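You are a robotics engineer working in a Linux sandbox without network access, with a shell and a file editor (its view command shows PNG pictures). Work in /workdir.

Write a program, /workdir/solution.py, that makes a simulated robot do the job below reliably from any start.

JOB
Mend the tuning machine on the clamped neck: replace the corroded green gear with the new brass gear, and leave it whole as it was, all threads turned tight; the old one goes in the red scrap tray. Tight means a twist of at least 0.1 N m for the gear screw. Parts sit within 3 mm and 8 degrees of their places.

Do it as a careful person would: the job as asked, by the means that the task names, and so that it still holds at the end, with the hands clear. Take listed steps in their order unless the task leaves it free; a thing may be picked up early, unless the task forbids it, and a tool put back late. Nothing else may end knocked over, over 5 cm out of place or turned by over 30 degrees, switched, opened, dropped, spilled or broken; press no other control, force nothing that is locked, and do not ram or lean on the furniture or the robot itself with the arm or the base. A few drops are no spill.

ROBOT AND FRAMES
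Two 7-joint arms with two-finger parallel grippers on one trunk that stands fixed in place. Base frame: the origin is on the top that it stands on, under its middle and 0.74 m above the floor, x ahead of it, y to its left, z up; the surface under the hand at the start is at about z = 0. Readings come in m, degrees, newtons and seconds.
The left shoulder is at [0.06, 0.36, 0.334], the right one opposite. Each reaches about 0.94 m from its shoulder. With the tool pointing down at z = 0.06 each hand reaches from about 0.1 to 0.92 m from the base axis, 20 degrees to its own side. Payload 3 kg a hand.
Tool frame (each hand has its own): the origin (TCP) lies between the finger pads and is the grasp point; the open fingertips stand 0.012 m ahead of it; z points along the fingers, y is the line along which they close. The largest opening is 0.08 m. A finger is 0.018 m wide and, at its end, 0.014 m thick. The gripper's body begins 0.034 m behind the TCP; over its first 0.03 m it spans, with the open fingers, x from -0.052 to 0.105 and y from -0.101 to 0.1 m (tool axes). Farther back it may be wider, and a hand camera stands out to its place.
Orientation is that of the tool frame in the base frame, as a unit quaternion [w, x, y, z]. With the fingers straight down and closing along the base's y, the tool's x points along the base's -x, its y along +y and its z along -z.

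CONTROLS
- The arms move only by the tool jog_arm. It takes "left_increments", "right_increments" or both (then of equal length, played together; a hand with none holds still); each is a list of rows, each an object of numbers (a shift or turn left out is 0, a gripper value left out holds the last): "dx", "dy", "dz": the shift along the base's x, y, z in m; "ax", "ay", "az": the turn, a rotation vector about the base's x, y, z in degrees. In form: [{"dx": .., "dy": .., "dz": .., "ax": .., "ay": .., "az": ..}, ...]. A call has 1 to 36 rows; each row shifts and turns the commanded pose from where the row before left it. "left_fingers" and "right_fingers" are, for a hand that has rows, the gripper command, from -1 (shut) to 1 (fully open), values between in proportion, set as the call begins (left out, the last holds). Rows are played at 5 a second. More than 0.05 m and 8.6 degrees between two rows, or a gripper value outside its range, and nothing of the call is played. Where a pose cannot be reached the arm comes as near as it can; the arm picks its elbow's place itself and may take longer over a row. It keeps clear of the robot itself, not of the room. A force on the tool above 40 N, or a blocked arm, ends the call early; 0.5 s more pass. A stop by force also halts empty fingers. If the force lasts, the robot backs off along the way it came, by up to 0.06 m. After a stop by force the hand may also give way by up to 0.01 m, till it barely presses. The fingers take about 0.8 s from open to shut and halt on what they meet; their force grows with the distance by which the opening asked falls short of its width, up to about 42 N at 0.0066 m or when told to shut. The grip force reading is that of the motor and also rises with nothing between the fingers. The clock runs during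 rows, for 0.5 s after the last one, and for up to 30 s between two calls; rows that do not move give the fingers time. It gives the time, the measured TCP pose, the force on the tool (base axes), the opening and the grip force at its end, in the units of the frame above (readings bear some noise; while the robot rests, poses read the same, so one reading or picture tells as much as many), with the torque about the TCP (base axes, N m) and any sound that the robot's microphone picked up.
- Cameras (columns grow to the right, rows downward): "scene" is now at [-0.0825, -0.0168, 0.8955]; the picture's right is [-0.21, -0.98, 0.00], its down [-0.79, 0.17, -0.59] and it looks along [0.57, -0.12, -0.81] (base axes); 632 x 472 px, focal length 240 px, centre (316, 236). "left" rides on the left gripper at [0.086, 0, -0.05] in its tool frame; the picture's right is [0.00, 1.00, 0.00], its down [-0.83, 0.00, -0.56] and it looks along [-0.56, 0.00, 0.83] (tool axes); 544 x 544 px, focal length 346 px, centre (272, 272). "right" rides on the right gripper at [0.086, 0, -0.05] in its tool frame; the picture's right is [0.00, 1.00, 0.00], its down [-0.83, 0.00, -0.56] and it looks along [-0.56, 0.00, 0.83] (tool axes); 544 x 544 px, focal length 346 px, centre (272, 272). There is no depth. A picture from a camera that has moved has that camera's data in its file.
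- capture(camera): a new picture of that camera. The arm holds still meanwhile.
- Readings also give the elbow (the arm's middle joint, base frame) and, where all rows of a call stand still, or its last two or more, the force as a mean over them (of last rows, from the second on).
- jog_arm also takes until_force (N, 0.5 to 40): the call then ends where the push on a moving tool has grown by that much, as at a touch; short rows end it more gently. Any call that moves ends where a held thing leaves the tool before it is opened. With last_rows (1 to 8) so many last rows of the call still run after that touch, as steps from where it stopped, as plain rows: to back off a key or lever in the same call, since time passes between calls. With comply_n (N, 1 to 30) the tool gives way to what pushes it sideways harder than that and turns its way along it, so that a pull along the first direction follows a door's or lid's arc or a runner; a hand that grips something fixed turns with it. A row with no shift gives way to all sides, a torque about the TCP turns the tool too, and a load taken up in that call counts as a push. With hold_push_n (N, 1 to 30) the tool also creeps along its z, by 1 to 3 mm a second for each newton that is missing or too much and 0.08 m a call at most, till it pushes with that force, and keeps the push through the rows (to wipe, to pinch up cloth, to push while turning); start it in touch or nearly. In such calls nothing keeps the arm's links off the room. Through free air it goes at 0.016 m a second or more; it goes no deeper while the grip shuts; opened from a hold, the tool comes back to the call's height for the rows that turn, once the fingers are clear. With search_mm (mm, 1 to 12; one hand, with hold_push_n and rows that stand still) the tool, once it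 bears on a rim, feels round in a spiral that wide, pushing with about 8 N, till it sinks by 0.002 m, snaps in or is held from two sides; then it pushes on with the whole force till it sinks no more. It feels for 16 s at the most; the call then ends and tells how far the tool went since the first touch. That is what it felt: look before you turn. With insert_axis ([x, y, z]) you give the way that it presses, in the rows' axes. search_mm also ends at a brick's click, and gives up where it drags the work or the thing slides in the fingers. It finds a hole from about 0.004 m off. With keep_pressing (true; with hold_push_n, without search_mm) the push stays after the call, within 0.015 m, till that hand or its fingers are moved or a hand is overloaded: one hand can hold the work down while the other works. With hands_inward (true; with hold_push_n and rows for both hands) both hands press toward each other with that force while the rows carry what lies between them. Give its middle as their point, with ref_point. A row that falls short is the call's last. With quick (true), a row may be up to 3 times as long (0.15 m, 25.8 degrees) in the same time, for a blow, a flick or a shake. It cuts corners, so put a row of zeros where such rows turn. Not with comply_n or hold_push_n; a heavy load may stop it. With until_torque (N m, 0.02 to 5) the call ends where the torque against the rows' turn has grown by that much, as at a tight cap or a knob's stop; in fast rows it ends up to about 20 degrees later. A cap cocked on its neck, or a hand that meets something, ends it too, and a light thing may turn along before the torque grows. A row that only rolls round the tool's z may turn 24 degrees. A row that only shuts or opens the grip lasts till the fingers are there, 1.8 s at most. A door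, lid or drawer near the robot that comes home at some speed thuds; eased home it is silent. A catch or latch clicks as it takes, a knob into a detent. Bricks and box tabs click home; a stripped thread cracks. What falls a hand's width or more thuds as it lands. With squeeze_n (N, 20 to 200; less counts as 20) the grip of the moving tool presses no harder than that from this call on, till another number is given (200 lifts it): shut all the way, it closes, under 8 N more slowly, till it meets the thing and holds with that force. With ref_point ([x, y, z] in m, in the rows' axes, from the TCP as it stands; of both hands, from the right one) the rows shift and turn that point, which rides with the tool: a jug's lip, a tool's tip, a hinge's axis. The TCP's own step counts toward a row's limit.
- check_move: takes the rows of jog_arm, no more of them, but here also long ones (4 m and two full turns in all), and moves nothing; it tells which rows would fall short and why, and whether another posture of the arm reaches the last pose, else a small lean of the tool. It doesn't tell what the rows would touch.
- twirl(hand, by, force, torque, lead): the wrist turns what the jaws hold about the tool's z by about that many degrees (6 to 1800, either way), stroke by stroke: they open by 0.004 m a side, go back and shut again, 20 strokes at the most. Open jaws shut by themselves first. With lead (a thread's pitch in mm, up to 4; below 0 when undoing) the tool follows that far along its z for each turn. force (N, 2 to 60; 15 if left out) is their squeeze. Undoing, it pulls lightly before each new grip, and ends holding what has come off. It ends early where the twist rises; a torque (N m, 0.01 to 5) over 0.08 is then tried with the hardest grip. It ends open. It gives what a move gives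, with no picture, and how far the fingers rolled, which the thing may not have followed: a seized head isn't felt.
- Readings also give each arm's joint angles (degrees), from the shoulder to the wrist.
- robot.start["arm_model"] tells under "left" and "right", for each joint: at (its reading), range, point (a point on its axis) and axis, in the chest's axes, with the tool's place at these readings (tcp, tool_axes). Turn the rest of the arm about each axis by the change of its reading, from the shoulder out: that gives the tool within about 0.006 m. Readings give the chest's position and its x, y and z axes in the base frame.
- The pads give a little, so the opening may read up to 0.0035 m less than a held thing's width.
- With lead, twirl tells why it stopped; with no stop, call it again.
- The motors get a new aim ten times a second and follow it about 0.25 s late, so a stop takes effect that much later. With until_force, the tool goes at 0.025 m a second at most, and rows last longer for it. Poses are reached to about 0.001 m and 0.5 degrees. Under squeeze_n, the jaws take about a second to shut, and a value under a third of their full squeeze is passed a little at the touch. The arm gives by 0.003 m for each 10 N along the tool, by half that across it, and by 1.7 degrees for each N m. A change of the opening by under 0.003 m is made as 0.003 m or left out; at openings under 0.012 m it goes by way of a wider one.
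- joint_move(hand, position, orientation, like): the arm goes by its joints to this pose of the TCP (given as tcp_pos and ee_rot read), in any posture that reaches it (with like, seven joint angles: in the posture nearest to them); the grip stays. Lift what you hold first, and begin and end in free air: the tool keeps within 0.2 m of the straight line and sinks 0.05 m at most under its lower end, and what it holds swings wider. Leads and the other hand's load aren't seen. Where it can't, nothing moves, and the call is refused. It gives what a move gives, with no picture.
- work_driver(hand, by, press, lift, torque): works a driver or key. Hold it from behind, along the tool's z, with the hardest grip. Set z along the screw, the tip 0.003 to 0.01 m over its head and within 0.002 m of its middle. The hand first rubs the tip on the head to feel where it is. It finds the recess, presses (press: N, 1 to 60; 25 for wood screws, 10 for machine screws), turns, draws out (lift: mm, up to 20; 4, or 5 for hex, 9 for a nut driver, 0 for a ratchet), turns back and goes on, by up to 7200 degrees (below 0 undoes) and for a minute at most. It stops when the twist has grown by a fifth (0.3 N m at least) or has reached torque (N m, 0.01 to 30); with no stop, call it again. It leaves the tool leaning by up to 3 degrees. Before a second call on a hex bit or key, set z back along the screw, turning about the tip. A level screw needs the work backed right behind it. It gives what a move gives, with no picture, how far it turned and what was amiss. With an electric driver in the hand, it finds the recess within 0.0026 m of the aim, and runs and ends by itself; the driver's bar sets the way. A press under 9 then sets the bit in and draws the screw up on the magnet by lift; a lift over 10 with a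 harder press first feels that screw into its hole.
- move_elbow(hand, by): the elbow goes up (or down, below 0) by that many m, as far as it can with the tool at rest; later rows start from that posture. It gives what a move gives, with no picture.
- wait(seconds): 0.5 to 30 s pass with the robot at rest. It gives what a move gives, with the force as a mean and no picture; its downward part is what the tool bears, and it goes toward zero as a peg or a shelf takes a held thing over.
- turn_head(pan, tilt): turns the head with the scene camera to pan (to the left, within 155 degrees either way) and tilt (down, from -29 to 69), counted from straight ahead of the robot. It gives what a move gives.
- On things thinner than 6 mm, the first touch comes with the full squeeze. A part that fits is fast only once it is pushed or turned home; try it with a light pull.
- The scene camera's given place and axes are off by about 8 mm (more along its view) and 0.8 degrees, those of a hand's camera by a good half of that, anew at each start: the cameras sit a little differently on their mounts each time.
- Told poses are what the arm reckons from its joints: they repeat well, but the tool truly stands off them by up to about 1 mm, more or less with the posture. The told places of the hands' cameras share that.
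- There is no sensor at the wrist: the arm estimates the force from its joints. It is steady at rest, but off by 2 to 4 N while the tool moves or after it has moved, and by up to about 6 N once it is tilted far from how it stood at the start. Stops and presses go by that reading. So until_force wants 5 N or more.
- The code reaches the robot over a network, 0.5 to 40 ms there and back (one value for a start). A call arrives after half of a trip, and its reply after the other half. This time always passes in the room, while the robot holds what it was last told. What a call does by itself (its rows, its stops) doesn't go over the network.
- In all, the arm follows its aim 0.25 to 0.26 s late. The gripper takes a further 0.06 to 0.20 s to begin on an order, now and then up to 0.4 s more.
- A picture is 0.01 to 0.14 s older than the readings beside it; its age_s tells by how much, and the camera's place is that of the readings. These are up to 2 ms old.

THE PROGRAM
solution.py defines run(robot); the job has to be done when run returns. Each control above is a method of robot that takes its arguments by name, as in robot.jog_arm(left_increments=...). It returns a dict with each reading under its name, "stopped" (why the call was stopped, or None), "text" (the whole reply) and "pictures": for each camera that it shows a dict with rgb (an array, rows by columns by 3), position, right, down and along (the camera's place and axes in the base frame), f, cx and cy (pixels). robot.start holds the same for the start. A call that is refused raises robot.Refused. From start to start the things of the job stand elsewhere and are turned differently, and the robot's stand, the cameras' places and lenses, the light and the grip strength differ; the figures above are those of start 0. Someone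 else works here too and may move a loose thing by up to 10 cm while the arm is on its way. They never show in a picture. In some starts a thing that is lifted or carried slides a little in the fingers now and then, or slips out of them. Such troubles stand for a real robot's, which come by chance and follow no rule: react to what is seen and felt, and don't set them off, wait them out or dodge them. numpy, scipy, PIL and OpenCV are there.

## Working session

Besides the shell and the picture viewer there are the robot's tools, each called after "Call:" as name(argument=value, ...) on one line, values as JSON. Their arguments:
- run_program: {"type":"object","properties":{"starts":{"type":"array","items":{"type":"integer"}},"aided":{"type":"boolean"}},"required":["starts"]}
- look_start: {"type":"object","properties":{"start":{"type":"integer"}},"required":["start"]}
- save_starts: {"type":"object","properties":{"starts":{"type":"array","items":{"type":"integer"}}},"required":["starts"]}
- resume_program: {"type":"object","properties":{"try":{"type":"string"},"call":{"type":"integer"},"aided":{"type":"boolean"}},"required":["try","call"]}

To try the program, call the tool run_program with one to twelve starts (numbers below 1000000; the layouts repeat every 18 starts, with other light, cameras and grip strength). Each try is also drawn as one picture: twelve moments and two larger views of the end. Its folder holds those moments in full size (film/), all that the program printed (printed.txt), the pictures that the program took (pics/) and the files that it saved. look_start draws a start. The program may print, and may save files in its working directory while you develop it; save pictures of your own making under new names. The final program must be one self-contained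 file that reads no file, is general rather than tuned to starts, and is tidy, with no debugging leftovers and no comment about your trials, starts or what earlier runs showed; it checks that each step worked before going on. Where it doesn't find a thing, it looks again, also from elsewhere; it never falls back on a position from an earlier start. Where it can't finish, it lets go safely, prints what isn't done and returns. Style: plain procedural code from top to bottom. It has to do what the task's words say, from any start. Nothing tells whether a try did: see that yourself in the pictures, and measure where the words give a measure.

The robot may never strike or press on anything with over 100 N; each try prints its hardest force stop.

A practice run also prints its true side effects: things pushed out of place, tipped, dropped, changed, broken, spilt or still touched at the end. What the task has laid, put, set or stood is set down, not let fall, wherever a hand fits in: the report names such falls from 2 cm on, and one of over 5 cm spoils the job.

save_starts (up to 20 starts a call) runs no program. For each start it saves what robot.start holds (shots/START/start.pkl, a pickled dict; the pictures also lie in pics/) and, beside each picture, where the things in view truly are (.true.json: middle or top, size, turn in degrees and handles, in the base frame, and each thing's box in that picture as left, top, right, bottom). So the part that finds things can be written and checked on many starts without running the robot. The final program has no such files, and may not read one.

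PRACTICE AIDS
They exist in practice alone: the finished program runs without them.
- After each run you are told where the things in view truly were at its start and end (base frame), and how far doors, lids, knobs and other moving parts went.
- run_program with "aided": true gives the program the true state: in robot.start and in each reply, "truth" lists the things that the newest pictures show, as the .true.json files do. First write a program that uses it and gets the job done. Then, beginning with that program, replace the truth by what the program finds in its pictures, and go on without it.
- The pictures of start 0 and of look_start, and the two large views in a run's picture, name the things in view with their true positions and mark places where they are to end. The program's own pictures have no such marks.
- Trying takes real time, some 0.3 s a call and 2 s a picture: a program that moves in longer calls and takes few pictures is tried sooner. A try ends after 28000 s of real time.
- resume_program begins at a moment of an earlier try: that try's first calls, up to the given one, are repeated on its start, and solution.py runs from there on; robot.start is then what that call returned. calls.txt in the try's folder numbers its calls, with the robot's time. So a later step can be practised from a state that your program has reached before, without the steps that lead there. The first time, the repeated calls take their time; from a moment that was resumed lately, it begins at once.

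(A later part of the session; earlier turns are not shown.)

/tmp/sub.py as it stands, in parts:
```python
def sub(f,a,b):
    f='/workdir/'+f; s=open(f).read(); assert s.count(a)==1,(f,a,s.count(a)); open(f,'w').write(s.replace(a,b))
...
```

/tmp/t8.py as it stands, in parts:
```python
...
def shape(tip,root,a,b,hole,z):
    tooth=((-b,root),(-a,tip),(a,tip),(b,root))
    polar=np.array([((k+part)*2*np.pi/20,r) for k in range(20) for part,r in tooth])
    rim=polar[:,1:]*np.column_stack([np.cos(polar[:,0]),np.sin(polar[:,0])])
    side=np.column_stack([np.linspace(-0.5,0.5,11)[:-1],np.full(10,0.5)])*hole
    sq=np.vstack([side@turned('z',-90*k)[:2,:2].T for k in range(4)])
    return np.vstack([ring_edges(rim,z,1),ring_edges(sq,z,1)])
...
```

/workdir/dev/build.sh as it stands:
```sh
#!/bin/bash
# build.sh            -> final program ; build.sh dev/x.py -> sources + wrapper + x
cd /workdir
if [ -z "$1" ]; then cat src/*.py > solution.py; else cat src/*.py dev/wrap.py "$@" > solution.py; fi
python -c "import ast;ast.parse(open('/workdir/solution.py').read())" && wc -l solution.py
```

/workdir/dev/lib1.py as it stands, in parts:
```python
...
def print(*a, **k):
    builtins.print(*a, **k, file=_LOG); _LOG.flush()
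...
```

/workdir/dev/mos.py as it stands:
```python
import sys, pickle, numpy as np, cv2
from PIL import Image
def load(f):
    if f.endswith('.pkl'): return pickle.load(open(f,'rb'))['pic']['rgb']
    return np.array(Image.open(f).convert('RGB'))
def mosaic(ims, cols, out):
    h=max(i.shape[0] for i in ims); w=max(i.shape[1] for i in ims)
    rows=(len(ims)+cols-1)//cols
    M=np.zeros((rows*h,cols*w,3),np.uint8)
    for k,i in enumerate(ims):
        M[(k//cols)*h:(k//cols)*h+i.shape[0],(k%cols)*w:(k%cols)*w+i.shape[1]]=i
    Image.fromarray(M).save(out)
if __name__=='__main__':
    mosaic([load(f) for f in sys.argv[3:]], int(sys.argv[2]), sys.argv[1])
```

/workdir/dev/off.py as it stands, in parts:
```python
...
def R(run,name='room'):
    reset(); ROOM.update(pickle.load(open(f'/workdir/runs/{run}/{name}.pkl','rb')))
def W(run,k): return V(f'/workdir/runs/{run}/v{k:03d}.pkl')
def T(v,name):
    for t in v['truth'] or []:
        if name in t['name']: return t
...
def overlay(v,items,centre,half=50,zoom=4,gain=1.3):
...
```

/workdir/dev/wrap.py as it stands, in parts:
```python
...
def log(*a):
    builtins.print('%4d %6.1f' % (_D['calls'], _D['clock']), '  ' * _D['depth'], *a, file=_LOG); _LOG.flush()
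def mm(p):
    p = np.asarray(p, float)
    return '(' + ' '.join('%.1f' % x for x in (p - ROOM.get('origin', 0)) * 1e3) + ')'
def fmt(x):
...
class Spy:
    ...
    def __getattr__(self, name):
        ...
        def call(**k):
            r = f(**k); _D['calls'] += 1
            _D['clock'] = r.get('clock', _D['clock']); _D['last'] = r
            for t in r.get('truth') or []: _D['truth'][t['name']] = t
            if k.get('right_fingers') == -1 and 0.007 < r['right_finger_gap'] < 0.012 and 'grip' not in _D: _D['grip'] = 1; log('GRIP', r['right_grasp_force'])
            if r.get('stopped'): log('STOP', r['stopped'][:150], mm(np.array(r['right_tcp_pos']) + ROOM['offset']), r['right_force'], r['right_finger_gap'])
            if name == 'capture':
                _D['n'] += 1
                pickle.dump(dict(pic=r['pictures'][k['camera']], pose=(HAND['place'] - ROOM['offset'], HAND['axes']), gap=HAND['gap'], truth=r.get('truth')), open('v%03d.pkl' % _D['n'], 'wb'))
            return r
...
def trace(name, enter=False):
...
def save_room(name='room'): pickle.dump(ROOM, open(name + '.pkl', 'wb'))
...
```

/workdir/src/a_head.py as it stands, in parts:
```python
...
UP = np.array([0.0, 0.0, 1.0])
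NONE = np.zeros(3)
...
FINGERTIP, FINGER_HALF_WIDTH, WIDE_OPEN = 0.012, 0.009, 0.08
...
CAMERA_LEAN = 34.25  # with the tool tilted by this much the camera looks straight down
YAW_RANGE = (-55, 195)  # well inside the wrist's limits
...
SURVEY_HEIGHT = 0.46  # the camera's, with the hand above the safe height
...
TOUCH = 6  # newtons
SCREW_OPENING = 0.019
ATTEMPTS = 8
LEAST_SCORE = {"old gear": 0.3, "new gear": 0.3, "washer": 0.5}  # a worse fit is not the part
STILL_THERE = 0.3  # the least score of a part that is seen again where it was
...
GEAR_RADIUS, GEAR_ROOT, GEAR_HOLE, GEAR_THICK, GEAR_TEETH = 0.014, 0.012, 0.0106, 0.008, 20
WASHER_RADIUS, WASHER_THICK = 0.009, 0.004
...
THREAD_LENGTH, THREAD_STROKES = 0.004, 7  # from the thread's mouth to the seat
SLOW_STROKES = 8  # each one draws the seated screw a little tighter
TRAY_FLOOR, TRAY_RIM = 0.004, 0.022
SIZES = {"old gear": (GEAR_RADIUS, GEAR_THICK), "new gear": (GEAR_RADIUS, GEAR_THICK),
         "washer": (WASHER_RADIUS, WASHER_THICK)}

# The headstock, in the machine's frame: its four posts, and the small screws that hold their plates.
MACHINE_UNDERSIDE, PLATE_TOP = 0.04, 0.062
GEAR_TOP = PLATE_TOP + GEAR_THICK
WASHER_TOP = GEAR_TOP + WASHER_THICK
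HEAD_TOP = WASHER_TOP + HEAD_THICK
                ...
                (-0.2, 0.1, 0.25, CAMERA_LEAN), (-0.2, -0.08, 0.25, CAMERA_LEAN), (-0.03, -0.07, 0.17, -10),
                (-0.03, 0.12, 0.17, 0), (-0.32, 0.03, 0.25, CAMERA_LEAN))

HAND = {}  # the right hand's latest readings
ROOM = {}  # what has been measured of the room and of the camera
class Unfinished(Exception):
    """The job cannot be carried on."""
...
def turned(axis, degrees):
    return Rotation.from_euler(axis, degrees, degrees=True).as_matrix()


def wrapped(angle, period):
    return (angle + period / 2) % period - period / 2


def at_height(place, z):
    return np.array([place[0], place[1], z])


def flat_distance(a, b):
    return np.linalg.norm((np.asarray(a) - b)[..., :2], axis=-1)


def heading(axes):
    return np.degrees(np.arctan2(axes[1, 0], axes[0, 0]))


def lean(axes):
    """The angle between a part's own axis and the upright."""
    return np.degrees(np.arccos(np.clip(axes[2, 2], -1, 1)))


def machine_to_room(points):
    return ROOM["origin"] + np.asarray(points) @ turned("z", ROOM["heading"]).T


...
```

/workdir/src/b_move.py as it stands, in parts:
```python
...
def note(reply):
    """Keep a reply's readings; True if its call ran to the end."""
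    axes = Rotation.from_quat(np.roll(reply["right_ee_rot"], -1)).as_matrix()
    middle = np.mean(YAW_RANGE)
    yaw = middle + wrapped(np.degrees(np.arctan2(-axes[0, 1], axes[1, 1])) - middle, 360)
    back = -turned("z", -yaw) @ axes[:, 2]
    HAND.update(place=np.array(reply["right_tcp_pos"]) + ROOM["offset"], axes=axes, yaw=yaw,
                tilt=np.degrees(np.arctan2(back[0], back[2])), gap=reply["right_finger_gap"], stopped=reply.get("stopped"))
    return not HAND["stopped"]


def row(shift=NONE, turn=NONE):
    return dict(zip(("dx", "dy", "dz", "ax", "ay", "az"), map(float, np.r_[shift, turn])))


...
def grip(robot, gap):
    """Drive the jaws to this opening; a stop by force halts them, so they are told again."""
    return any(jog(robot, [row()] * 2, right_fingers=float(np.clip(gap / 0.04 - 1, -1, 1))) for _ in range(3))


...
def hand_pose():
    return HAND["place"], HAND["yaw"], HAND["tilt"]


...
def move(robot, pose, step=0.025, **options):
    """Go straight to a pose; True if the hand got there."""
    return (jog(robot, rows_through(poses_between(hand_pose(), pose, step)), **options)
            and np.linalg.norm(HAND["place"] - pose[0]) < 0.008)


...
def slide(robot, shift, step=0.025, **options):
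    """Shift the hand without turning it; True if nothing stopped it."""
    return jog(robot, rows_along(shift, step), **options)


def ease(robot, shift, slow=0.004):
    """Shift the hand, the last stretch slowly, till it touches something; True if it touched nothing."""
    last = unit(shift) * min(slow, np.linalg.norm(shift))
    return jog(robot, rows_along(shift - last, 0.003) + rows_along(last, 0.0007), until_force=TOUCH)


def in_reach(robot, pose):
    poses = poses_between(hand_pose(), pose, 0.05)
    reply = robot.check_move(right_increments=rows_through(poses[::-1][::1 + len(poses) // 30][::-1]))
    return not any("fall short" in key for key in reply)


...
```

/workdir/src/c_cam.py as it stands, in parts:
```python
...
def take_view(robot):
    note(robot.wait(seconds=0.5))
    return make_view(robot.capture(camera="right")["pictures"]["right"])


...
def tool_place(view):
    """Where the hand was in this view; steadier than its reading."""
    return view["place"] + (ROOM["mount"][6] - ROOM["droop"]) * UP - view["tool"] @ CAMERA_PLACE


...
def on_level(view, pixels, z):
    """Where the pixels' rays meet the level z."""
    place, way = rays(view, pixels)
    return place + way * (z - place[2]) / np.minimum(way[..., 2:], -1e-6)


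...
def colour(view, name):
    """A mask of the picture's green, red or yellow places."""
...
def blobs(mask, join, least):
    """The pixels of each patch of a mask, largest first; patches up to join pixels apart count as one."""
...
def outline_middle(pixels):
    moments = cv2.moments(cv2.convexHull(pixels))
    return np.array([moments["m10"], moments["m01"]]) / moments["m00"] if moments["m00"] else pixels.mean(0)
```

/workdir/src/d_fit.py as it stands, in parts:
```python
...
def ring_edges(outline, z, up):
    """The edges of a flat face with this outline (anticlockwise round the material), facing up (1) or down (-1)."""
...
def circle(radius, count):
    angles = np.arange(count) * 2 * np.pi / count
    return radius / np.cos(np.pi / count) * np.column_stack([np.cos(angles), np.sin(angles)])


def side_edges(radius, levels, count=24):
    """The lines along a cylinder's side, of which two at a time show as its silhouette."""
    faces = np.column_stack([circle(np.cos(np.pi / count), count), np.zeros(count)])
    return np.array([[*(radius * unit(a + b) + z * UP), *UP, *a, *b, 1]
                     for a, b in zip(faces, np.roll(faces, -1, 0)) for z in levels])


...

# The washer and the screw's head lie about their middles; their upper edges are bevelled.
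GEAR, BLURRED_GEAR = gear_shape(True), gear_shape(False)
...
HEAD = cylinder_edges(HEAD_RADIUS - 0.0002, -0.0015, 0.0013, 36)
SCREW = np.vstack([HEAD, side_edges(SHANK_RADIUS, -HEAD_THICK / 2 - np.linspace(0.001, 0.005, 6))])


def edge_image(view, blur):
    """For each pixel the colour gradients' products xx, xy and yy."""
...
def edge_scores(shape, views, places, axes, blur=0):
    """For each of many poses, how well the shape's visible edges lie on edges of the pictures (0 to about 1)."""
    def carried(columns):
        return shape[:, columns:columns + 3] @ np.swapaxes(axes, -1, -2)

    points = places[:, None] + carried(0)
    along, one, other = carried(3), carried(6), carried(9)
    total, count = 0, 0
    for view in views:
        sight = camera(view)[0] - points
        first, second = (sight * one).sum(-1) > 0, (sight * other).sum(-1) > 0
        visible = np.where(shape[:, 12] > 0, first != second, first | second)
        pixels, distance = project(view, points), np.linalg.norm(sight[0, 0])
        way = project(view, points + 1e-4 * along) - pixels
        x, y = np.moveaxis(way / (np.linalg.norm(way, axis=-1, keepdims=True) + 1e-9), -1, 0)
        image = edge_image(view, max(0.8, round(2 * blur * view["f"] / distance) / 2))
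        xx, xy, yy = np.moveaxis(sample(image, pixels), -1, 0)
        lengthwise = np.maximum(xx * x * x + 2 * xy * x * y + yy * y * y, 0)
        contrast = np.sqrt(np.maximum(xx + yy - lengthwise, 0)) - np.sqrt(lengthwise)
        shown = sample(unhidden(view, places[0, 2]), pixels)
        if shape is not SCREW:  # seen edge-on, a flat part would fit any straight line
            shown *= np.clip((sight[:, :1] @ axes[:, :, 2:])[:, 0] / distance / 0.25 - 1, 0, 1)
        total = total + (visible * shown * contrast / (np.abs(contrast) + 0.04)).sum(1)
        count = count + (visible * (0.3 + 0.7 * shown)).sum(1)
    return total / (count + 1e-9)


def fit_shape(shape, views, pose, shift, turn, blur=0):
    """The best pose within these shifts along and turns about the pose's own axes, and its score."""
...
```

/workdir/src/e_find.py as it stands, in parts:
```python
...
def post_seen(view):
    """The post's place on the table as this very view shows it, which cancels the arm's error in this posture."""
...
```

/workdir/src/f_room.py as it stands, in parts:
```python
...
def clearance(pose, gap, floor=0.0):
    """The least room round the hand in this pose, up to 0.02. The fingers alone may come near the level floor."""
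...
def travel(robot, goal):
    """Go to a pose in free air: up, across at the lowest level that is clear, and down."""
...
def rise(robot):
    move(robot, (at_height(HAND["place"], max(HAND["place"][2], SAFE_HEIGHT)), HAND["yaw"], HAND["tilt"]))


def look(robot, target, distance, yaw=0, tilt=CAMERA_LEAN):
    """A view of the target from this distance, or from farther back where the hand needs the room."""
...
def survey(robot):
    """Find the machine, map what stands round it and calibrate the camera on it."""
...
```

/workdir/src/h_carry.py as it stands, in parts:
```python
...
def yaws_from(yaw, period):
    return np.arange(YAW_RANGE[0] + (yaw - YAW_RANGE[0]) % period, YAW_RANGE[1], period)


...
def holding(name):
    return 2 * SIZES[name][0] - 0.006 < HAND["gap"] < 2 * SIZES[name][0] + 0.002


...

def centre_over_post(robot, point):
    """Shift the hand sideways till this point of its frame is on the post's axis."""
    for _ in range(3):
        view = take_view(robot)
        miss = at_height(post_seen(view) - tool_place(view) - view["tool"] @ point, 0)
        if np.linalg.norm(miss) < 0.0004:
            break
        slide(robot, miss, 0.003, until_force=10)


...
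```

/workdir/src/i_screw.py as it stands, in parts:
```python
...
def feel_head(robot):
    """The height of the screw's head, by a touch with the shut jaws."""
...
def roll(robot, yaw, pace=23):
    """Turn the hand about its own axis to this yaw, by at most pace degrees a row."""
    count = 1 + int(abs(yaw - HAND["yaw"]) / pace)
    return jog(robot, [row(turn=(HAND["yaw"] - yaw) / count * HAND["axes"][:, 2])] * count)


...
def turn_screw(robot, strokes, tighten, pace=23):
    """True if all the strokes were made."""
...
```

View /tmp/m.png

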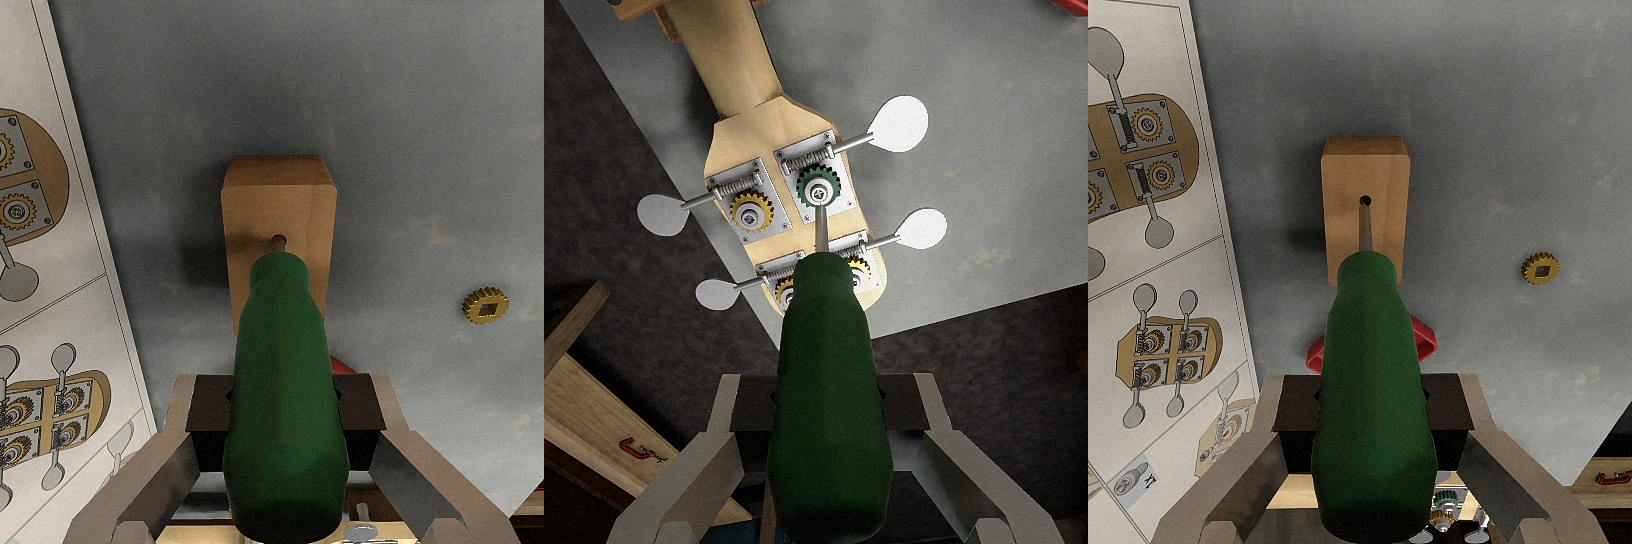

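```bash
cd /workdir; cat runs/030_start6/log.txt | head -9 | cut -c1-200; cat runs/030_start9/log.txt | head -9 | cut -c1-200; cat dev/sub.py
python - <<'E'
import sys; sys.path.insert(0,'dev')
from sub import *
sub('src/d_fit.py', '''        if shape is not SCREW:  # seen edge-on, a flat part would fit any straight line''', '''        if np.ptp(shape[:, 2]) < WASHER_THICK:  # seen edge-on, a flat part would fit any straight line''')
E
cat > dev/f2.py <<'E'
exec(open('/workdir/dev/off.py').read())
GZ=0.133
def prism_edges(apothem, bottom, top):
    corners = circle(apothem, 6) @ turned("z", 30)[:2, :2].T
    outline = np.vstack([np.linspace(a, b, 6)[:-1] for a, b in zip(corners, np.roll(corners, -1, 0))])
    return outline
out = prism_edges(0.0125,0,0)
HANDLE = np.vstack([side_edges(0.0142, np.linspace(0.104, 0.149, 12)-GZ, 6), ring_edges(circle(0.0114, 30), 0.0745-GZ, -1),
                    side_edges(0.011, np.linspace(0.077, 0.088, 4)-GZ), ring_edges(circle(0.0101, 30), 0.1587-GZ, 1), ring_edges(out*0.985, 0.149-GZ, 1)])
ims=[]
for run in ('030_start14','030_start9','030_start0','030_start6'):
    R(run); D=ROOM['origin']+[-0.335,-0.091,GZ]
    vs=[W(run,k) for k in (16,17,18)]
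    t=T(vs[0],'driver'); print(run,t['centre'],t['yaw'],t['tilt'],ROOM['origin'])
    for use in ((0,1),(0,1,2),(2,)):
        t0=time.time()
        v=[vs[k] for k in use]
        p,s0=fit_shape(HANDLE,v,(D+[0.004,-0.003,0],np.eye(3)),(0.01,0.01,0.0),(0,0,30),blur=0.002)
        p,s=fit_shape(HANDLE,v,p,(0.002,0.002,0.002),(2,2,10))
        print(use,np.round((p[0]-D)*1e3,1),round(heading(p[1]),1),round(lean(p[1]),1),round(s0,2),round(s,2),round(time.time()-t0,1))
        if use==(0,1): ims+=[overlay(vs[k],[(HANDLE,p)],p[0],half=90,zoom=2) for k in (1,2)]
mosaic(ims,4,'/tmp/m.png')
E
export OMP_NUM_THREADS=1 OPENBLAS_NUM_THREADS=1; python dev/f2.py
```

```text
  54   51.5  0.138 0 [(-30, 0, -7), (0, 0, -5), (60, 0, -5), (120, 0, -7), (180, 0, -5)]
  59   51.5  0.138 -15 [(-30, 0, -7), (0, 0, -5), (60, 0, -5), (120, 0, -7), (180, 0, -5)]
  64   51.5  0.138 -30 [(-30, 0, -7), (0, 0, -5), (60, 0, -5), (120, 1, -7), (180, 1, -5)]
  69   51.5  0.2 0 [(-30, 0, 20), (0, 0, 20), (60, 0, 20), (120, 0, 20), (180, 0, 20)]
  74   51.5  0.2 -15 [(-30, 0, 20), (0, 0, 20), (60, 0, 20), (120, 0, 20), (180, 1, 20)]
  79   51.5  0.2 -30 [(-30, 0, 20), (0, 0, 20), (60, 0, 20), (120, 1, 20), (180, 1, 19)]
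  84   51.5  0.23 0 [(-30, 0, 20), (0, 0, 20), (60, 0, 20), (120, 0, 20), (180, 0, 20)]
  89   51.5  0.23 -15 [(-30, 0, 20), (0, 0, 20), (60, 0, 20), (120, 0, 20), (180, 1, 20)]
  94   51.5  0.23 -30 [(-30, 0, 20), (0, 0, 20), (60, 0, 20), (120, 1, 20), (180, 1, 20)]
  54   48.2  0.138 0 [(-30, 1, -7), (0, 1, -4), (60, 1, -2), (120, 1, -6), (180, 1, -4)]
  59   48.2  0.138 -15 [(-30, 1, -7), (0, 1, -4), (60, 1, -2), (120, 1, -6), (180, 1, -4)]
  64   48.2  0.138 -30 [(-30, 1, -7), (0, 1, -4), (60, 1, -4), (120, 1, -6), (180, 1, -4)]
  69   48.2  0.2 0 [(-30, 1, 20), (0, 1, 20), (60, 1, 20), (120, 1, 20), (180, 1, 20)]
  74   48.2  0.2 -15 [(-30, 1, 19), (0, 1, 19), (60, 1, 20), (120, 1, 19), (180, 1, 20)]
  79   48.2  0.2 -30 [(-30, 1, 18), (0, 0, 19), (60, 0, 20), (120, 1, 19), (180, 1, 19)]
  84   48.2  0.23 0 [(-30, 1, 20), (0, 1, 20), (60, 1, 20), (120, 1, 20), (180, 1, 20)]
  89   48.2  0.23 -15 [(-30, 1, 20), (0, 1, 20), (60, 1, 20), (120, 1, 20), (180, 1, 20)]
  94   48.2  0.23 -30 [(-30, 1, 20), (0, 1, 20), (60, 0, 20), (120, 1, 20), (180, 1, 20)]
def sub(f,a,b):
    f='/workdir/'+f; s=open(f).read(); assert s.count(a)==1,(f,a,s.count(a)); open(f,'w').write(s.replace(a,b))
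def between(f,a,b,new):
    f='/workdir/'+f; s=open(f).read(); i=s.index(a); j=s.index(b,i) if b else len(s); open(f,'w').write(s[:i]+new+s[j:])
030_start14 [0.294, -0.196, 0.082] -180.0 1 [ 0.6299 -0.1046  0.    ]
(0, 1) [ 0.5 -0.4  2. ] 31.9 2.1 0.77 0.65 0.3
(0, 1, 2) [ 0.2 -0.7  0.4] 24.8 0.7 0.73 0.63 0.4
(2,) [-0.2 -0.7 -0.3] 19.9 0.4 0.67 0.64 0.1
030_start9 [0.294, -0.146, 0.082] -180.0 1 [ 0.6278 -0.0536  0.    ]
(0, 1) [ 0.8 -1.2  1.9] 31.5 2.0 0.78 0.65 0.3
(0, 1, 2) [ 0.4 -1.5  0.5] 31.1 0.8 0.72 0.63 0.4
(2,) [ 0.6 -1.5  0.6] 21.0 0.7 0.66 0.64 0.1
030_start0 [0.294, -0.296, 0.082] -180.0 1 [ 0.6298 -0.2053  0.    ]
(0, 1) [ 0.2 -0.2  2. ] 29.5 2.2 0.77 0.66 0.3
(0, 1, 2) [ 0.3 -1.   1.2] 26.3 1.0 0.7 0.62 0.4
(2,) [ 0.1 -1.2  0.7] 16.8 0.9 0.62 0.61 0.1
030_start6 [0.244, -0.346, 0.082] -180.0 1 [ 0.5784 -0.2551  0.    ]
(0, 1) [-0.2 -0.3  2. ] -30.0 1.7 0.78 0.64 0.3
(0, 1, 2) [ 0.2 -1.   1.3] 20.3 0.7 0.77 0.61 0.4
(2,) [ 0.2 -1.8  2. ] -35.9 0.6 0.77 0.66 0.1
```

View /tmp/m.png

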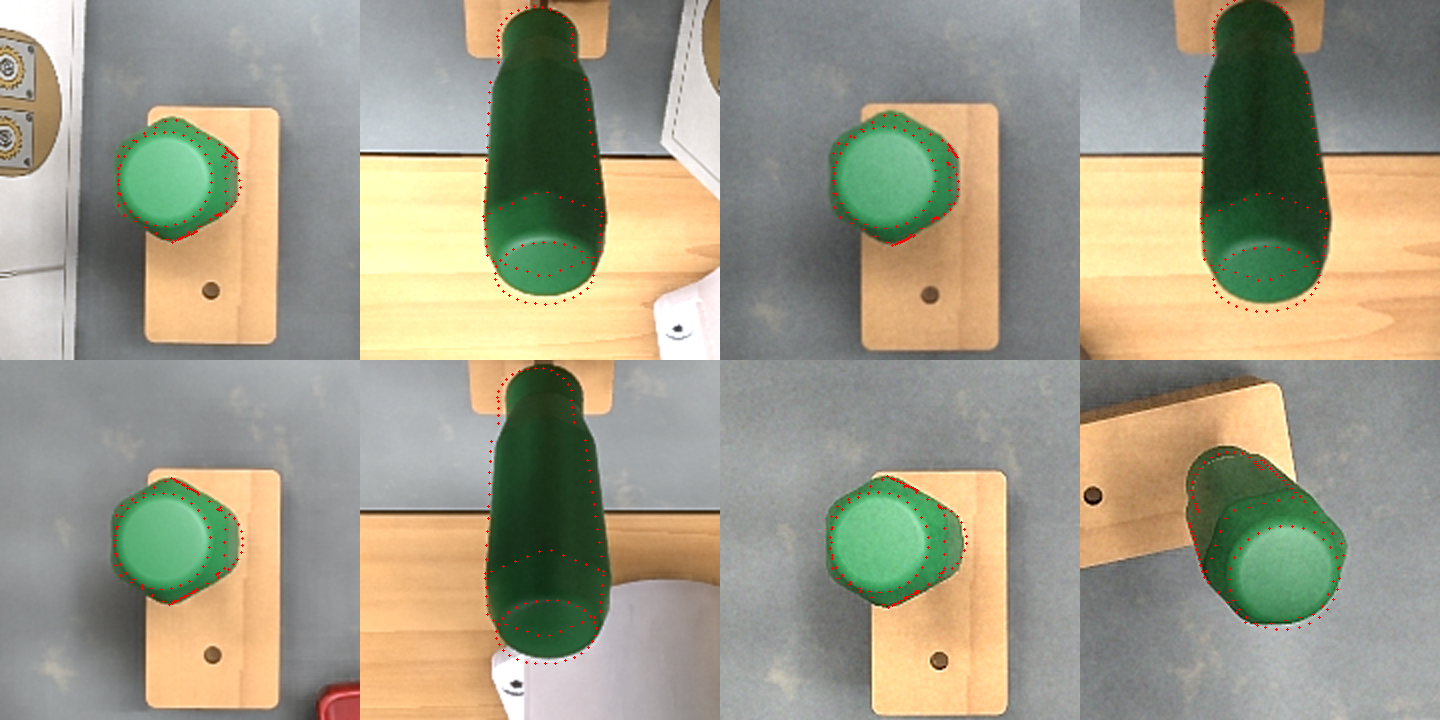

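```bash
cd /workdir; cp -r src dev/src_before_driver
python - <<'E'
import sys; sys.path.insert(0,'dev')
from sub import *
sub('src/a_head.py', '''SLOW_STROKES = 8  # each one draws the seated screw a little tighter
TRAY_FLOOR, TRAY_RIM = 0.004, 0.022
SIZES = {"old gear": (GEAR_RADIUS, GEAR_THICK), "new gear": (GEAR_RADIUS, GEAR_THICK),
         "washer": (WASHER_RADIUS, WASHER_THICK)}
''', '''TRAY_FLOOR, TRAY_RIM = 0.004, 0.022
HANDLE_RADIUS, DRIVER_LENGTH, RECESS_DEPTH = 0.0125, 0.155, 0.003  # the radius is to the flats of the six-sided handle
DRIVER_GRIP = 0.129  # from the tip up to where it is held
HOLE_RADIUS, HOLE_BOTTOM, BLOCK_TOP = 0.0035, 0.004, 0.046  # the block in which the driver stands
SIZES = {"old gear": (GEAR_RADIUS, GEAR_THICK), "new gear": (GEAR_RADIUS, GEAR_THICK),
         "washer": (WASHER_RADIUS, WASHER_THICK), "driver": (HANDLE_RADIUS, DRIVER_LENGTH)}
''')
sub('src/a_head.py', '''SCREW_OPENING = 0.019
''', '''SCREW_OPENING, DRIVER_OPENING = 0.019, 0.046
TWIST = 0.22  # N m; twice what is asked, as the torque reading is noisy
SLOW_STROKES = 8  # without the driver, each of these draws the seated screw a little tighter
''')
sub('src/a_head.py', '''"washer": 0.5}''', '''"washer": 0.5, "driver": 0.4}''')
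sub('src/a_head.py', '''                (-0.03, 0.12, 0.17, 0), (-0.32, 0.03, 0.25, CAMERA_LEAN))
''', '''                (-0.03, 0.12, 0.17, 0), (-0.32, 0.03, 0.25, CAMERA_LEAN))
DRIVER_VIEWS = ((-0.28, -0.05), (-0.28, 0.15), (-0.1, 0.05))
''')
sub('src/b_move.py', '''                tilt=np.degrees(np.arctan2(back[0], back[2])), gap=reply["right_finger_gap"], stopped=reply.get("stopped"))
''', '''                tilt=np.degrees(np.arctan2(back[0], back[2])), gap=reply["right_finger_gap"],
                twist=reply["right_wrist_torque"][2], stopped=reply.get("stopped"))
''')
sub('src/d_fit.py', '''# The washer and the screw's head lie about''', '''def handle_shape():
    """About the place where the driver is held, with one of the handle's flats facing x."""
    six = circle(HANDLE_RADIUS - 0.0002, 6) @ turned("z", 30)[:2, :2].T
    outline = np.vstack([np.linspace(a, b, 6)[:-1] for a, b in zip(six, np.roll(six, -1, 0))])
    return np.vstack([ring_edges(circle(0.0101, 30), DRIVER_LENGTH - DRIVER_GRIP, 1), ring_edges(outline, 0.016, 1),
                      side_edges(0.0142, np.linspace(-0.029, 0.016, 12), 6),
                      side_edges(0.011, np.linspace(-0.056, -0.045, 4)), ring_edges(circle(0.0114, 30), -0.0585, -1)])


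# The washer and the screw's head lie about''')
sub('src/d_fit.py', '''0.005, 6))])
''', '''0.005, 6))])
HANDLE, HOLE = handle_shape(), ring_edges(circle(HOLE_RADIUS, 24)[::-1], 0, 1)
DRIVER = np.vstack([HANDLE, side_edges(0.00275, np.linspace(0.006, 0.036, 14) - DRIVER_GRIP)])
''')
sub('src/h_carry.py', '''def centre_over_post(robot, point):
    """Shift the hand sideways till this point of its frame is on the post's axis."""
    for _ in range(3):
        view = take_view(robot)
        miss = at_height(post_seen(view) - tool_place(view) - view["tool"] @ point, 0)
''', '''def centre_over(robot, seen, point):
    """Shift the hand sideways till this point of its frame is over the place that the function seen finds in a view."""
    for _ in range(3):
        view = take_view(robot)
        miss = at_height(seen(view) - tool_place(view) - view["tool"] @ point, 0)
''')
for f in ('src/h_carry.py','src/i_screw.py'):
    s=open(f).read().replace('centre_over_post(robot, ','centre_over(robot, post_seen, '); open(f,'w').write(s)
E
cat > src/j_driver.py <<'E'


# -------------------------------------------------------- working with the driver

def find_driver(robot):
    """The pose of the driver where it stands in its block; None if it is not seen standing."""
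    grip(robot, WIDE_OPEN)
    for x, y in DRIVER_VIEWS:
        view = look(robot, machine_to_room([x, y, 0]), SURVEY_HEIGHT)
        for pixels in blobs(colour(view, "green"), 3, 400)[:4]:
            flat = on_level(view, pixels, DRIVER_GRIP)[:, :2].astype(np.float32)
            if not 24 < min(cv2.minAreaRect(flat * 1000)[1]) < 36:
                continue
            pose = at_height(on_level(view, outline_middle(pixels), 0.12), HOLE_BOTTOM + DRIVER_GRIP), np.eye(3)
            views = [look(robot, pose[0] + [0, side, 0], 0.18) for side in (0.03, -0.03)]
            pose, _ = fit_shape(HANDLE, views, pose, (0.01, 0.01, 0), (0, 0, 30), blur=0.002)
            pose, score = fit_shape(HANDLE, views, pose, (0.002, 0.002, 0), (0, 0, 15))
            if score > LEAST_SCORE["driver"]:
                return pose
    return None


def plan_driver(robot, driver):
    """A yaw and a tilt in which the hand can take the driver by two flats and draw it out; or None."""
    for name, balls in ROOM["obstacles"].items():
        ROOM["obstacles"][name] = balls[(flat_distance(balls[:, :3], driver[0]) > 0.04) | (balls[:, 2] < BLOCK_TOP)]
    for tilt, yaw in product((0, -15, -30), yaws_from(heading(driver[1]) + 30, 60)[::-1]):
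        way = [(driver[0] + z * UP, yaw, tilt) for z in (0, 0.04, 0.08, DRIVER_LIFT)]
        if all(clearance(pose, DRIVER_OPENING) > 0.008 and in_reach(robot, pose) for pose in way):
            return yaw, tilt
    return None


def take_driver(robot, driver, yaw, tilt):
    """True if the driver hangs in the jaws, clear of its block."""
    ROOM["hole"], ROOM["driver turn"] = at_height(driver[0], BLOCK_TOP), (yaw, tilt)
    grip(robot, DRIVER_OPENING)
    if travel(robot, (driver[0] + DRIVER_LIFT * UP, yaw, tilt)) and move(robot, (driver[0], yaw, tilt), 0.005, until_force=TOUCH):
        grip(robot, 0)
        HAND.update(part="driver", load=-DRIVER_GRIP * UP @ HAND["axes"])
        if holding("driver") and slide(robot, DRIVER_LIFT * UP, 0.004, until_force=12) and holding("driver"):
            return True
    leave_driver(robot)
    return False


def leave_driver(robot):
    grip(robot, DRIVER_OPENING)
    HAND["part"] = None
    slide(robot, DRIVER_LIFT * UP, 0.012, until_force=12)


def see_tip(robot):
    """Keep where the driver's tip now is in the hand's frame; it may have slid."""
    view = take_view(robot)
    axes = turned("z", HAND["yaw"] + 90)
    pose = tool_place(view), axes
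    pose, _ = fit_shape(DRIVER, [view], pose, (0.001, 0.002, 0.022), (4, 1, 0), blur=0.001)
    (place, axes), score = fit_shape(DRIVER, [view], pose, (0.001, 0.001, 0.002), (1.5, 0.5, 0))
    HAND["load"] = (place - DRIVER_GRIP * axes[:, 2] - tool_place(view)) @ view["tool"]
    return score


def hole_seen(view):
    (place, _), score = fit_shape(HOLE, [view], (ROOM["hole"], np.eye(3)), (0.008, 0.008, 0), NONE)
    return place


def lower_tip(robot, seen, mouth, bottom):
    """Bring the tip over a mouth at this height that the function seen finds, and down to a touch; the tip's height."""
    def tip():
        return (HAND["place"] + HAND["axes"] @ HAND["load"])[2]

    see_tip(robot)
    slide(robot, (mouth + 0.012 - tip()) * UP, 0.005, until_force=TOUCH)
    centre_over(robot, seen, HAND["load"])
    ease(robot, (mouth - 0.005 - tip()) * UP, 0.009) and ease(robot, (bottom - 0.003 - tip()) * UP, 0.006)
    return tip()


def drive_screw(robot):
    """Turn the screw about the driver's tip till the twist is felt, or the wrist's range ends; the twist reached."""
    twists = [0] * 8
    over = ROOM["origin"] + (HOLE_BOTTOM + DRIVER_GRIP + DRIVER_LIFT) * UP
    if travel(robot, (over, YAW_RANGE[1] - 10, HAND["tilt"])) and holding("driver"):
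        lower_tip(robot, post_seen, HEAD_TOP, HEAD_TOP - RECESS_DEPTH)
        slide(robot, -0.002 * UP, 0.001)
        while (np.mean(twists[-8:]) < TWIST and HAND["yaw"] > YAW_RANGE[0] and holding("driver")
               and jog(robot, [row(turn=-3 * UP)], ref_point=list(HAND["axes"] @ HAND["load"]))):
            twists.append(HAND["twist"])
        slide(robot, (over[2] - HAND["place"][2]) * UP, 0.004)
    return np.mean(twists[-8:])


def put_back_driver(robot):
    over = at_height(ROOM["hole"], HOLE_BOTTOM + DRIVER_GRIP + DRIVER_LIFT)
    for _ in range(ATTEMPTS):
        travel(robot, (over, *ROOM["driver turn"]))
        if not holding("driver"):
            raise Unfinished("the driver has slipped from the hand")
        if lower_tip(robot, hole_seen, BLOCK_TOP, HOLE_BOTTOM) < HOLE_BOTTOM + 0.008:
            return leave_driver(robot)
        slide(robot, (over[2] - HAND["place"][2]) * UP, 0.004, until_force=12)
    raise Unfinished("the driver does not go back into its block")
E
python - <<'E'
import sys; sys.path.insert(0,'/workdir/dev')
from sub import *
sub('src/a_head.py', '''DRIVER_GRIP = 0.129  # from the tip up to where it is held
''', '''DRIVER_GRIP, DRIVER_LIFT = 0.129, 0.11  # from the tip up to where it is held, and how high it is carried
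''')
E
cat > dev/drv2.py <<'E'
for _n in 'find_driver plan_driver take_driver drive_screw put_back_driver lower_tip'.split(): trace(_n, True)
for _n in 'hole_seen post_seen'.split(): trace(_n)
N = 'green cross screwdriver'
def true_driver(tag):
    t = _D['truth'].get(N); c = np.array(t['centre'])
    log('   TRUE', tag, 'centre in hand', np.round((c - HAND['place'] + ROOM['offset']) * 1e3, 1), 'room', mm(c), 'yaw', t['yaw'], 'tilt', t['tilt'], t['foot_top_z'], 'gap', HAND['gap'], 'screw', _D['truth']['gear screw']['yaw'])
def see_tip(robot, f=see_tip):
    s = f(robot); log('see_tip v%d' % _D['n'], fmt(s), np.round(HAND['axes'] @ HAND['load'] * 1e3, 1)); true_driver(''); return s
def jog(robot, rows, f=jog, **k):
    r = f(robot, rows, **k)
    if 'ref_point' in k: _D.setdefault('tw', []).append((HAND['yaw'], HAND['twist'], _D['last']['right_force'][2], HAND['place'][2]))
    elif _D.get('tw'):
        a = np.array(_D.pop('tw')); n = len(a) // 4 * 4; b = a[len(a) - n:].reshape(-1, 4, 4).mean(1)
        log('yaw', np.round(b[:, 0]).astype(int)); log('tw ', np.round(b[:, 1] * 100).astype(int), 'sd %.3f' % (np.diff(a[:, 1]).std() / 1.41)); log('Fz ', np.round(b[:, 2]).astype(int)); log('z  ', np.round(b[:, 3] * 1e3, 1))
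    return r
def driver_round(robot):
    for k in range(3):
        d = find_driver(robot); true_driver('found')
        p = plan_driver(robot, d)
        if take_driver(robot, d, *p):
            drive_screw(robot); put_back_driver(robot); take_view(robot); true_driver('end'); return
        take_view(robot); true_driver('not taken')
def run(robot):
    robot = Spy(robot)
    ROOM.update(mount=np.zeros(7), white=np.ones(3), offset=NONE, droop=0.0, obstacles={}, places={}); HAND['part'] = None
    note(robot.start); survey(robot)
    ROOM["droop"] = np.clip(feel_head(robot) - HEAD_TOP, -0.003, 0.003); ROOM["offset"] = ROOM["offset"] - ROOM["droop"] * UP
    turn_screw(robot, 1, False); turn_screw(robot, 2, True); save_room()
    driver_round(robot); rise(robot)
E
dev/build.sh dev/drv2.py
```

```text
1437 solution.py
```

Call:
run_program(starts=[6,26], aided=true)

```text
start 6: the program crashed; ended at 128 s after 121 calls; force stops 0; side effects: none; picture: runs/031_start6/film.png
truly, at the start (base frame, m): new brass gear middle [0.505, -0.35, 0.004], turned -76.0 degrees; thick gear washer middle [0.579, -0.255, 0.072], turned 180.0 degrees; gear screw middle [0.579, -0.255, 0.071], turned -180.0 degrees; corroded green gear middle [0.579, -0.255, 0.066], turned 180.0 degrees; tray top [0.502, -0.21, 0.004], turned -56.0 degrees; leaflet middle [0.349, -0.589, 0.133], turned 174.0 degrees; green cross screwdriver middle [0.244, -0.346, 0.082], turned -180.0 degrees; red scrap tray middle [0.502, -0.21, 0.011], turned -56.0 degrees
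truly, at the end (base frame, m): new brass gear middle [0.505, -0.35, 0.004], turned -76.0 degrees; tray top [0.502, -0.21, 0.004], turned -56.0 degrees; green cross screwdriver middle [0.244, -0.346, 0.082], turned -180.0 degrees; leaflet middle [0.349, -0.589, 0.133], turned 174.0 degrees; red scrap tray middle [0.502, -0.21, 0.011], turned -56.0 degrees
Traceback (most recent call last):
  File "solution.py", line 1437, in run
    driver_round(robot); rise(robot)
    ~~~~~~~~~~~~^^^^^^^
  File "solution.py", line 1428, in driver_round
    if take_driver(robot, d, *p):
       ~~~~~~~~~~~^^^^^^^^^^^^^^
TypeError: Value after * must be an iterable, not NoneType

start 26: the program ran to its end; ended at 202 s after 177 calls; force stops 0; side effects: none; picture: runs/031_start26/film.png
truly, at the start (base frame, m): new brass gear middle [0.54, -0.189, 0.004], turned -133.0 degrees; thick gear washer middle [0.629, -0.105, 0.072], turned 180.0 degrees; gear screw middle [0.629, -0.105, 0.071], turned -180.0 degrees; corroded green gear middle [0.629, -0.105, 0.066], turned 180.0 degrees; tray top [0.501, 0.005, 0.004], turned 54.0 degrees; leaflet middle [0.411, -0.388, 0.133], turned -171.0 degrees; green cross screwdriver middle [0.294, -0.196, 0.082], turned -180.0 degrees; red scrap tray middle [0.501, 0.005, 0.011], turned 54.0 degrees
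truly, at the end (base frame, m): new brass gear middle [0.54, -0.189, 0.004], turned -133.0 degrees; thick gear washer middle [0.629, -0.105, 0.072], turned 179.0 degrees; gear screw middle [0.629, -0.105, 0.071], turned 163.0 degrees; corroded green gear middle [0.629, -0.105, 0.066], turned 179.0 degrees; tray top [0.501, 0.005, 0.004], turned 54.0 degrees; green cross screwdriver middle [0.294, -0.196, 0.082], turned -180.0 degrees; leaflet middle [0.411, -0.388, 0.133], turned -171.0 degrees; red scrap tray middle [0.501, 0.005, 0.011], turned 54.0 degrees
```

```bash
cd /workdir; for r in 031_start6 031_start26; do cut -c1-220 runs/$r/log.txt | sed 's/(right hand): //; s/the force on the tool changed by as much as was asked.*as far along as/TOUCH/' | grep -A60 "> find_driver"; done
```

```text
 101  116.4  > find_driver 
 111  127.9  < find_driver  -> [(-334.8 -92.7 133.0), h-28.7 l0.0]
 111  127.9     TRUE found centre in hand [ -39.5   32.8 -140.9] room (-334.3 -90.8 82.0) yaw -180.0 tilt 1 [0.004, 0.159] gap 0.08 screw 162.0
 111  127.9  > plan_driver  [(-334.8 -92.7 133.0), h-28.7 l0.0]
 121  127.9  < plan_driver  -> None
 115  122.7  > find_driver 
 125  134.0  < find_driver  -> [(-334.6 -91.8 133.0), h-38.6 l0.0]
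 125  134.0     TRUE found centre in hand [ -40.9   32.4 -142.2] room (-335.6 -90.9 82.0) yaw -180.0 tilt 1 [0.004, 0.159] gap 0.0801 screw 163.0
 125  134.0  > plan_driver  [(-334.6 -91.8 133.0), h-38.6 l0.0]
 129  134.0  < plan_driver  -> [171.4, 0]
 129  134.0  > take_driver  [(-334.6 -91.8 133.0), h-38.6 l0.0] 171.4 0
 131  142.1    STOP stopped in row 24 the arm was blocked (forearm on something outside); the commanded pose is now the measured one (-333.3 -95.0 241.8) [0.0, -1.3, -0.2] 0.046
 133  146.4    STOP stopped in row 4 the arm was blocked (forearm on something outside); the commanded pose is now the measured one (-334.8 -95.5 269.4) [0.2, -1.8, -1.1] 0.046
 133  146.4  < take_driver  -> False
 135  147.4     TRUE not taken centre in hand [  -0.6    4.  -187.7] room (-335.6 -90.9 82.0) yaw -180.0 tilt 1 [0.004, 0.159] gap 0.046 screw 163.0
 135  147.4  > find_driver 
 145  160.2  < find_driver  -> [(-335.1 -92.8 133.0), h-23.7 l0.0]
 145  160.2     TRUE found centre in hand [ -40.6   32.9 -141. ] room (-335.6 -90.9 82.0) yaw -180.0 tilt 1 [0.004, 0.159] gap 0.0801 screw 163.0
 145  160.2  > plan_driver  [(-335.1 -92.8 133.0), h-23.7 l0.0]
 149  160.2  < plan_driver  -> [186.3, 0]
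 149  160.2  > take_driver  [(-335.1 -92.8 133.0), h-23.7 l0.0] 186.3 0
 152  170.6    STOP stopped in row 11 the arm was blocked; the commanded pose is now the measured one (-335.4 -93.7 197.0) [1.3, -0.8, -1.0] 0.046
 154  173.6    STOP stopped in row 2 the arm was blocked (forearm on something outside); the commanded pose is now the measured one (-337.2 -82.5 198.4) [0.8, -2.1, -3.0] 0.046
 154  173.6  < take_driver  -> False
 156  174.7     TRUE not taken centre in hand [   1.7   -8.8 -116.6] room (-335.6 -90.9 82.0) yaw -180.0 tilt 1 [0.004, 0.159] gap 0.046 screw 163.0
 156  174.7  > find_driver 
 166  188.2  < find_driver  -> [(-334.4 -92.2 133.0), h-37.4 l0.0]
 166  188.2     TRUE found centre in hand [ -40.7   33.4 -141.4] room (-335.6 -90.9 82.0) yaw -180.0 tilt 1 [0.004, 0.159] gap 0.0801 screw 163.0
 166  188.2  > plan_driver  [(-334.4 -92.2 133.0), h-37.4 l0.0]
 170  188.2  < plan_driver  -> [172.6, 0]
 170  188.2  > take_driver  [(-334.4 -92.2 133.0), h-37.4 l0.0] 172.6 0
 172  196.2    STOP stopped in row 23 the arm was blocked (forearm on something outside); the commanded pose is now the measured one (-329.5 -96.2 239.8) [1.9, -0.5, -1.4] 0.046
 174  200.1    STOP stopped in row 4 the arm was blocked (forearm on something outside); the commanded pose is now the measured one (-330.4 -96.1 265.1) [1.1, -2.0, -1.6] 0.046
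 174  200.1  < take_driver  -> False
 176  201.1     TRUE not taken centre in hand [  -5.     4.7 -183.3] room (-335.6 -90.9 82.0) yaw -180.0 tilt 1 [0.004, 0.159] gap 0.046 screw 163.0
 177  202.2  STOP stopped in row 3 the arm was blocked (forearm on something outside); the commanded pose is now the measured one (-331.2 -96.4 293.0) [1.0, -2.2, 0.1] 0.046
```

```bash
cd /workdir; ls runs/031_start26/film; tail -50 runs/031_start26/calls.txt | cut -c1-160 | head -12
```

```text
00_0s.png
01_17s.png
02_33s.png
03_53s.png
04_65s.png
05_82s.png
06_94s.png
07_115s.png
08_129s.png
09_154s.png
10_172s.png
11_202s.png
128 134.5 s check_move
129 134.6 s check_move
130 135.9 s jog_arm
131 142.1 s jog_arm
132 143.1 s jog_arm
133 146.4 s jog_arm
134 147.4 s wait
135 147.5 s capture
136 148.8 s jog_arm
137 154.0 s jog_arm
138 155.0 s wait
139 155.0 s capture
```

View /workdir/runs/031_start26/film.png

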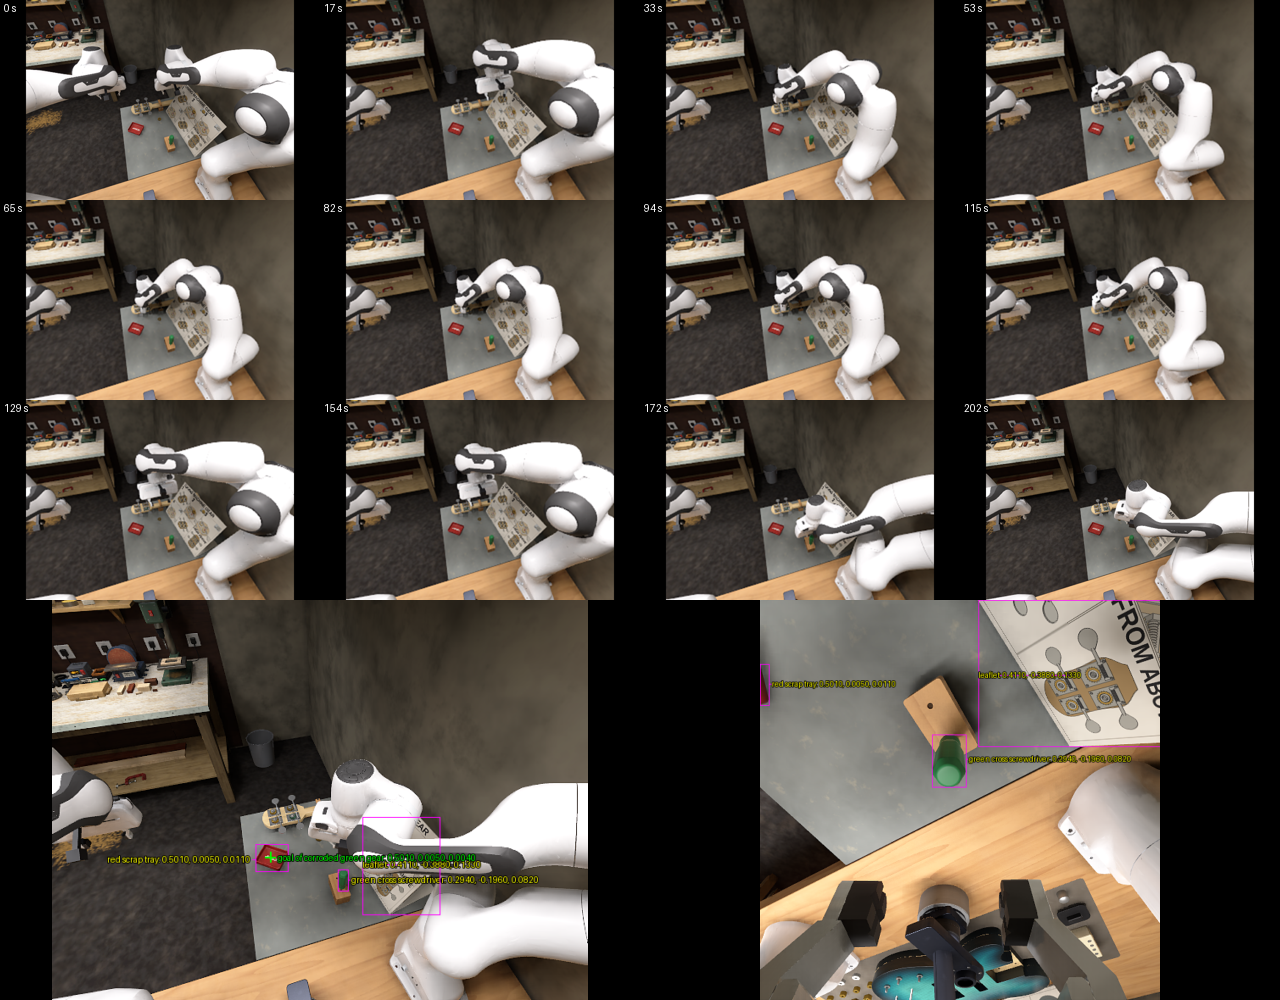

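```bash
cd /workdir; python - <<'E'
import sys; sys.path.insert(0,'/workdir/dev')
from sub import *
sub('src/j_driver.py', '''    for tilt, yaw in product((0, -15, -30), yaws_from(heading(driver[1]) + 30, 60)[::-1]):
''', '''    yaw = wrapped(heading(driver[1]) + 30, 60)  # turned farther, this near to the shoulder, the elbow would swing out
    for tilt in (0, 10, 20, 30, 40):
''')
sub('src/j_driver.py', '''YAW_RANGE[1] - 10, HAND''', '''YAW_RANGE[1] - 30, HAND''')
sub('src/j_driver.py', '''HAND["yaw"] > YAW_RANGE[0] and''', '''HAND["yaw"] > YAW_RANGE[0] + 15 and''')
sub('src/j_driver.py', '''mouth + 0.012 - tip()''', '''mouth + 0.018 - tip()''')
sub('dev/wrap.py', '''            if r.get('stopped'): log(''', '''            if 'right_elbow' in r:
                _D['elbow'] = r['right_elbow']
                if r['right_elbow'][1] < _D.get('emin', -0.45) - 0.02: _D['emin'] = r['right_elbow'][1]; log('ELBOW', r['right_elbow'], r['right_joint angles'], fmt(hand_pose()))
            if r.get('stopped'): log(''')
sub('dev/drv2.py', '''    for k in range(3):
        d = find''', '''    for k in range(3):
        _D['emin'] = -0.4; d = find''')
sub('dev/drv2.py', '''        if take_driver''', '''        if p is None: return
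        if take_driver''')
E
dev/build.sh dev/drv2.py
```

```text
1442 solution.py
```

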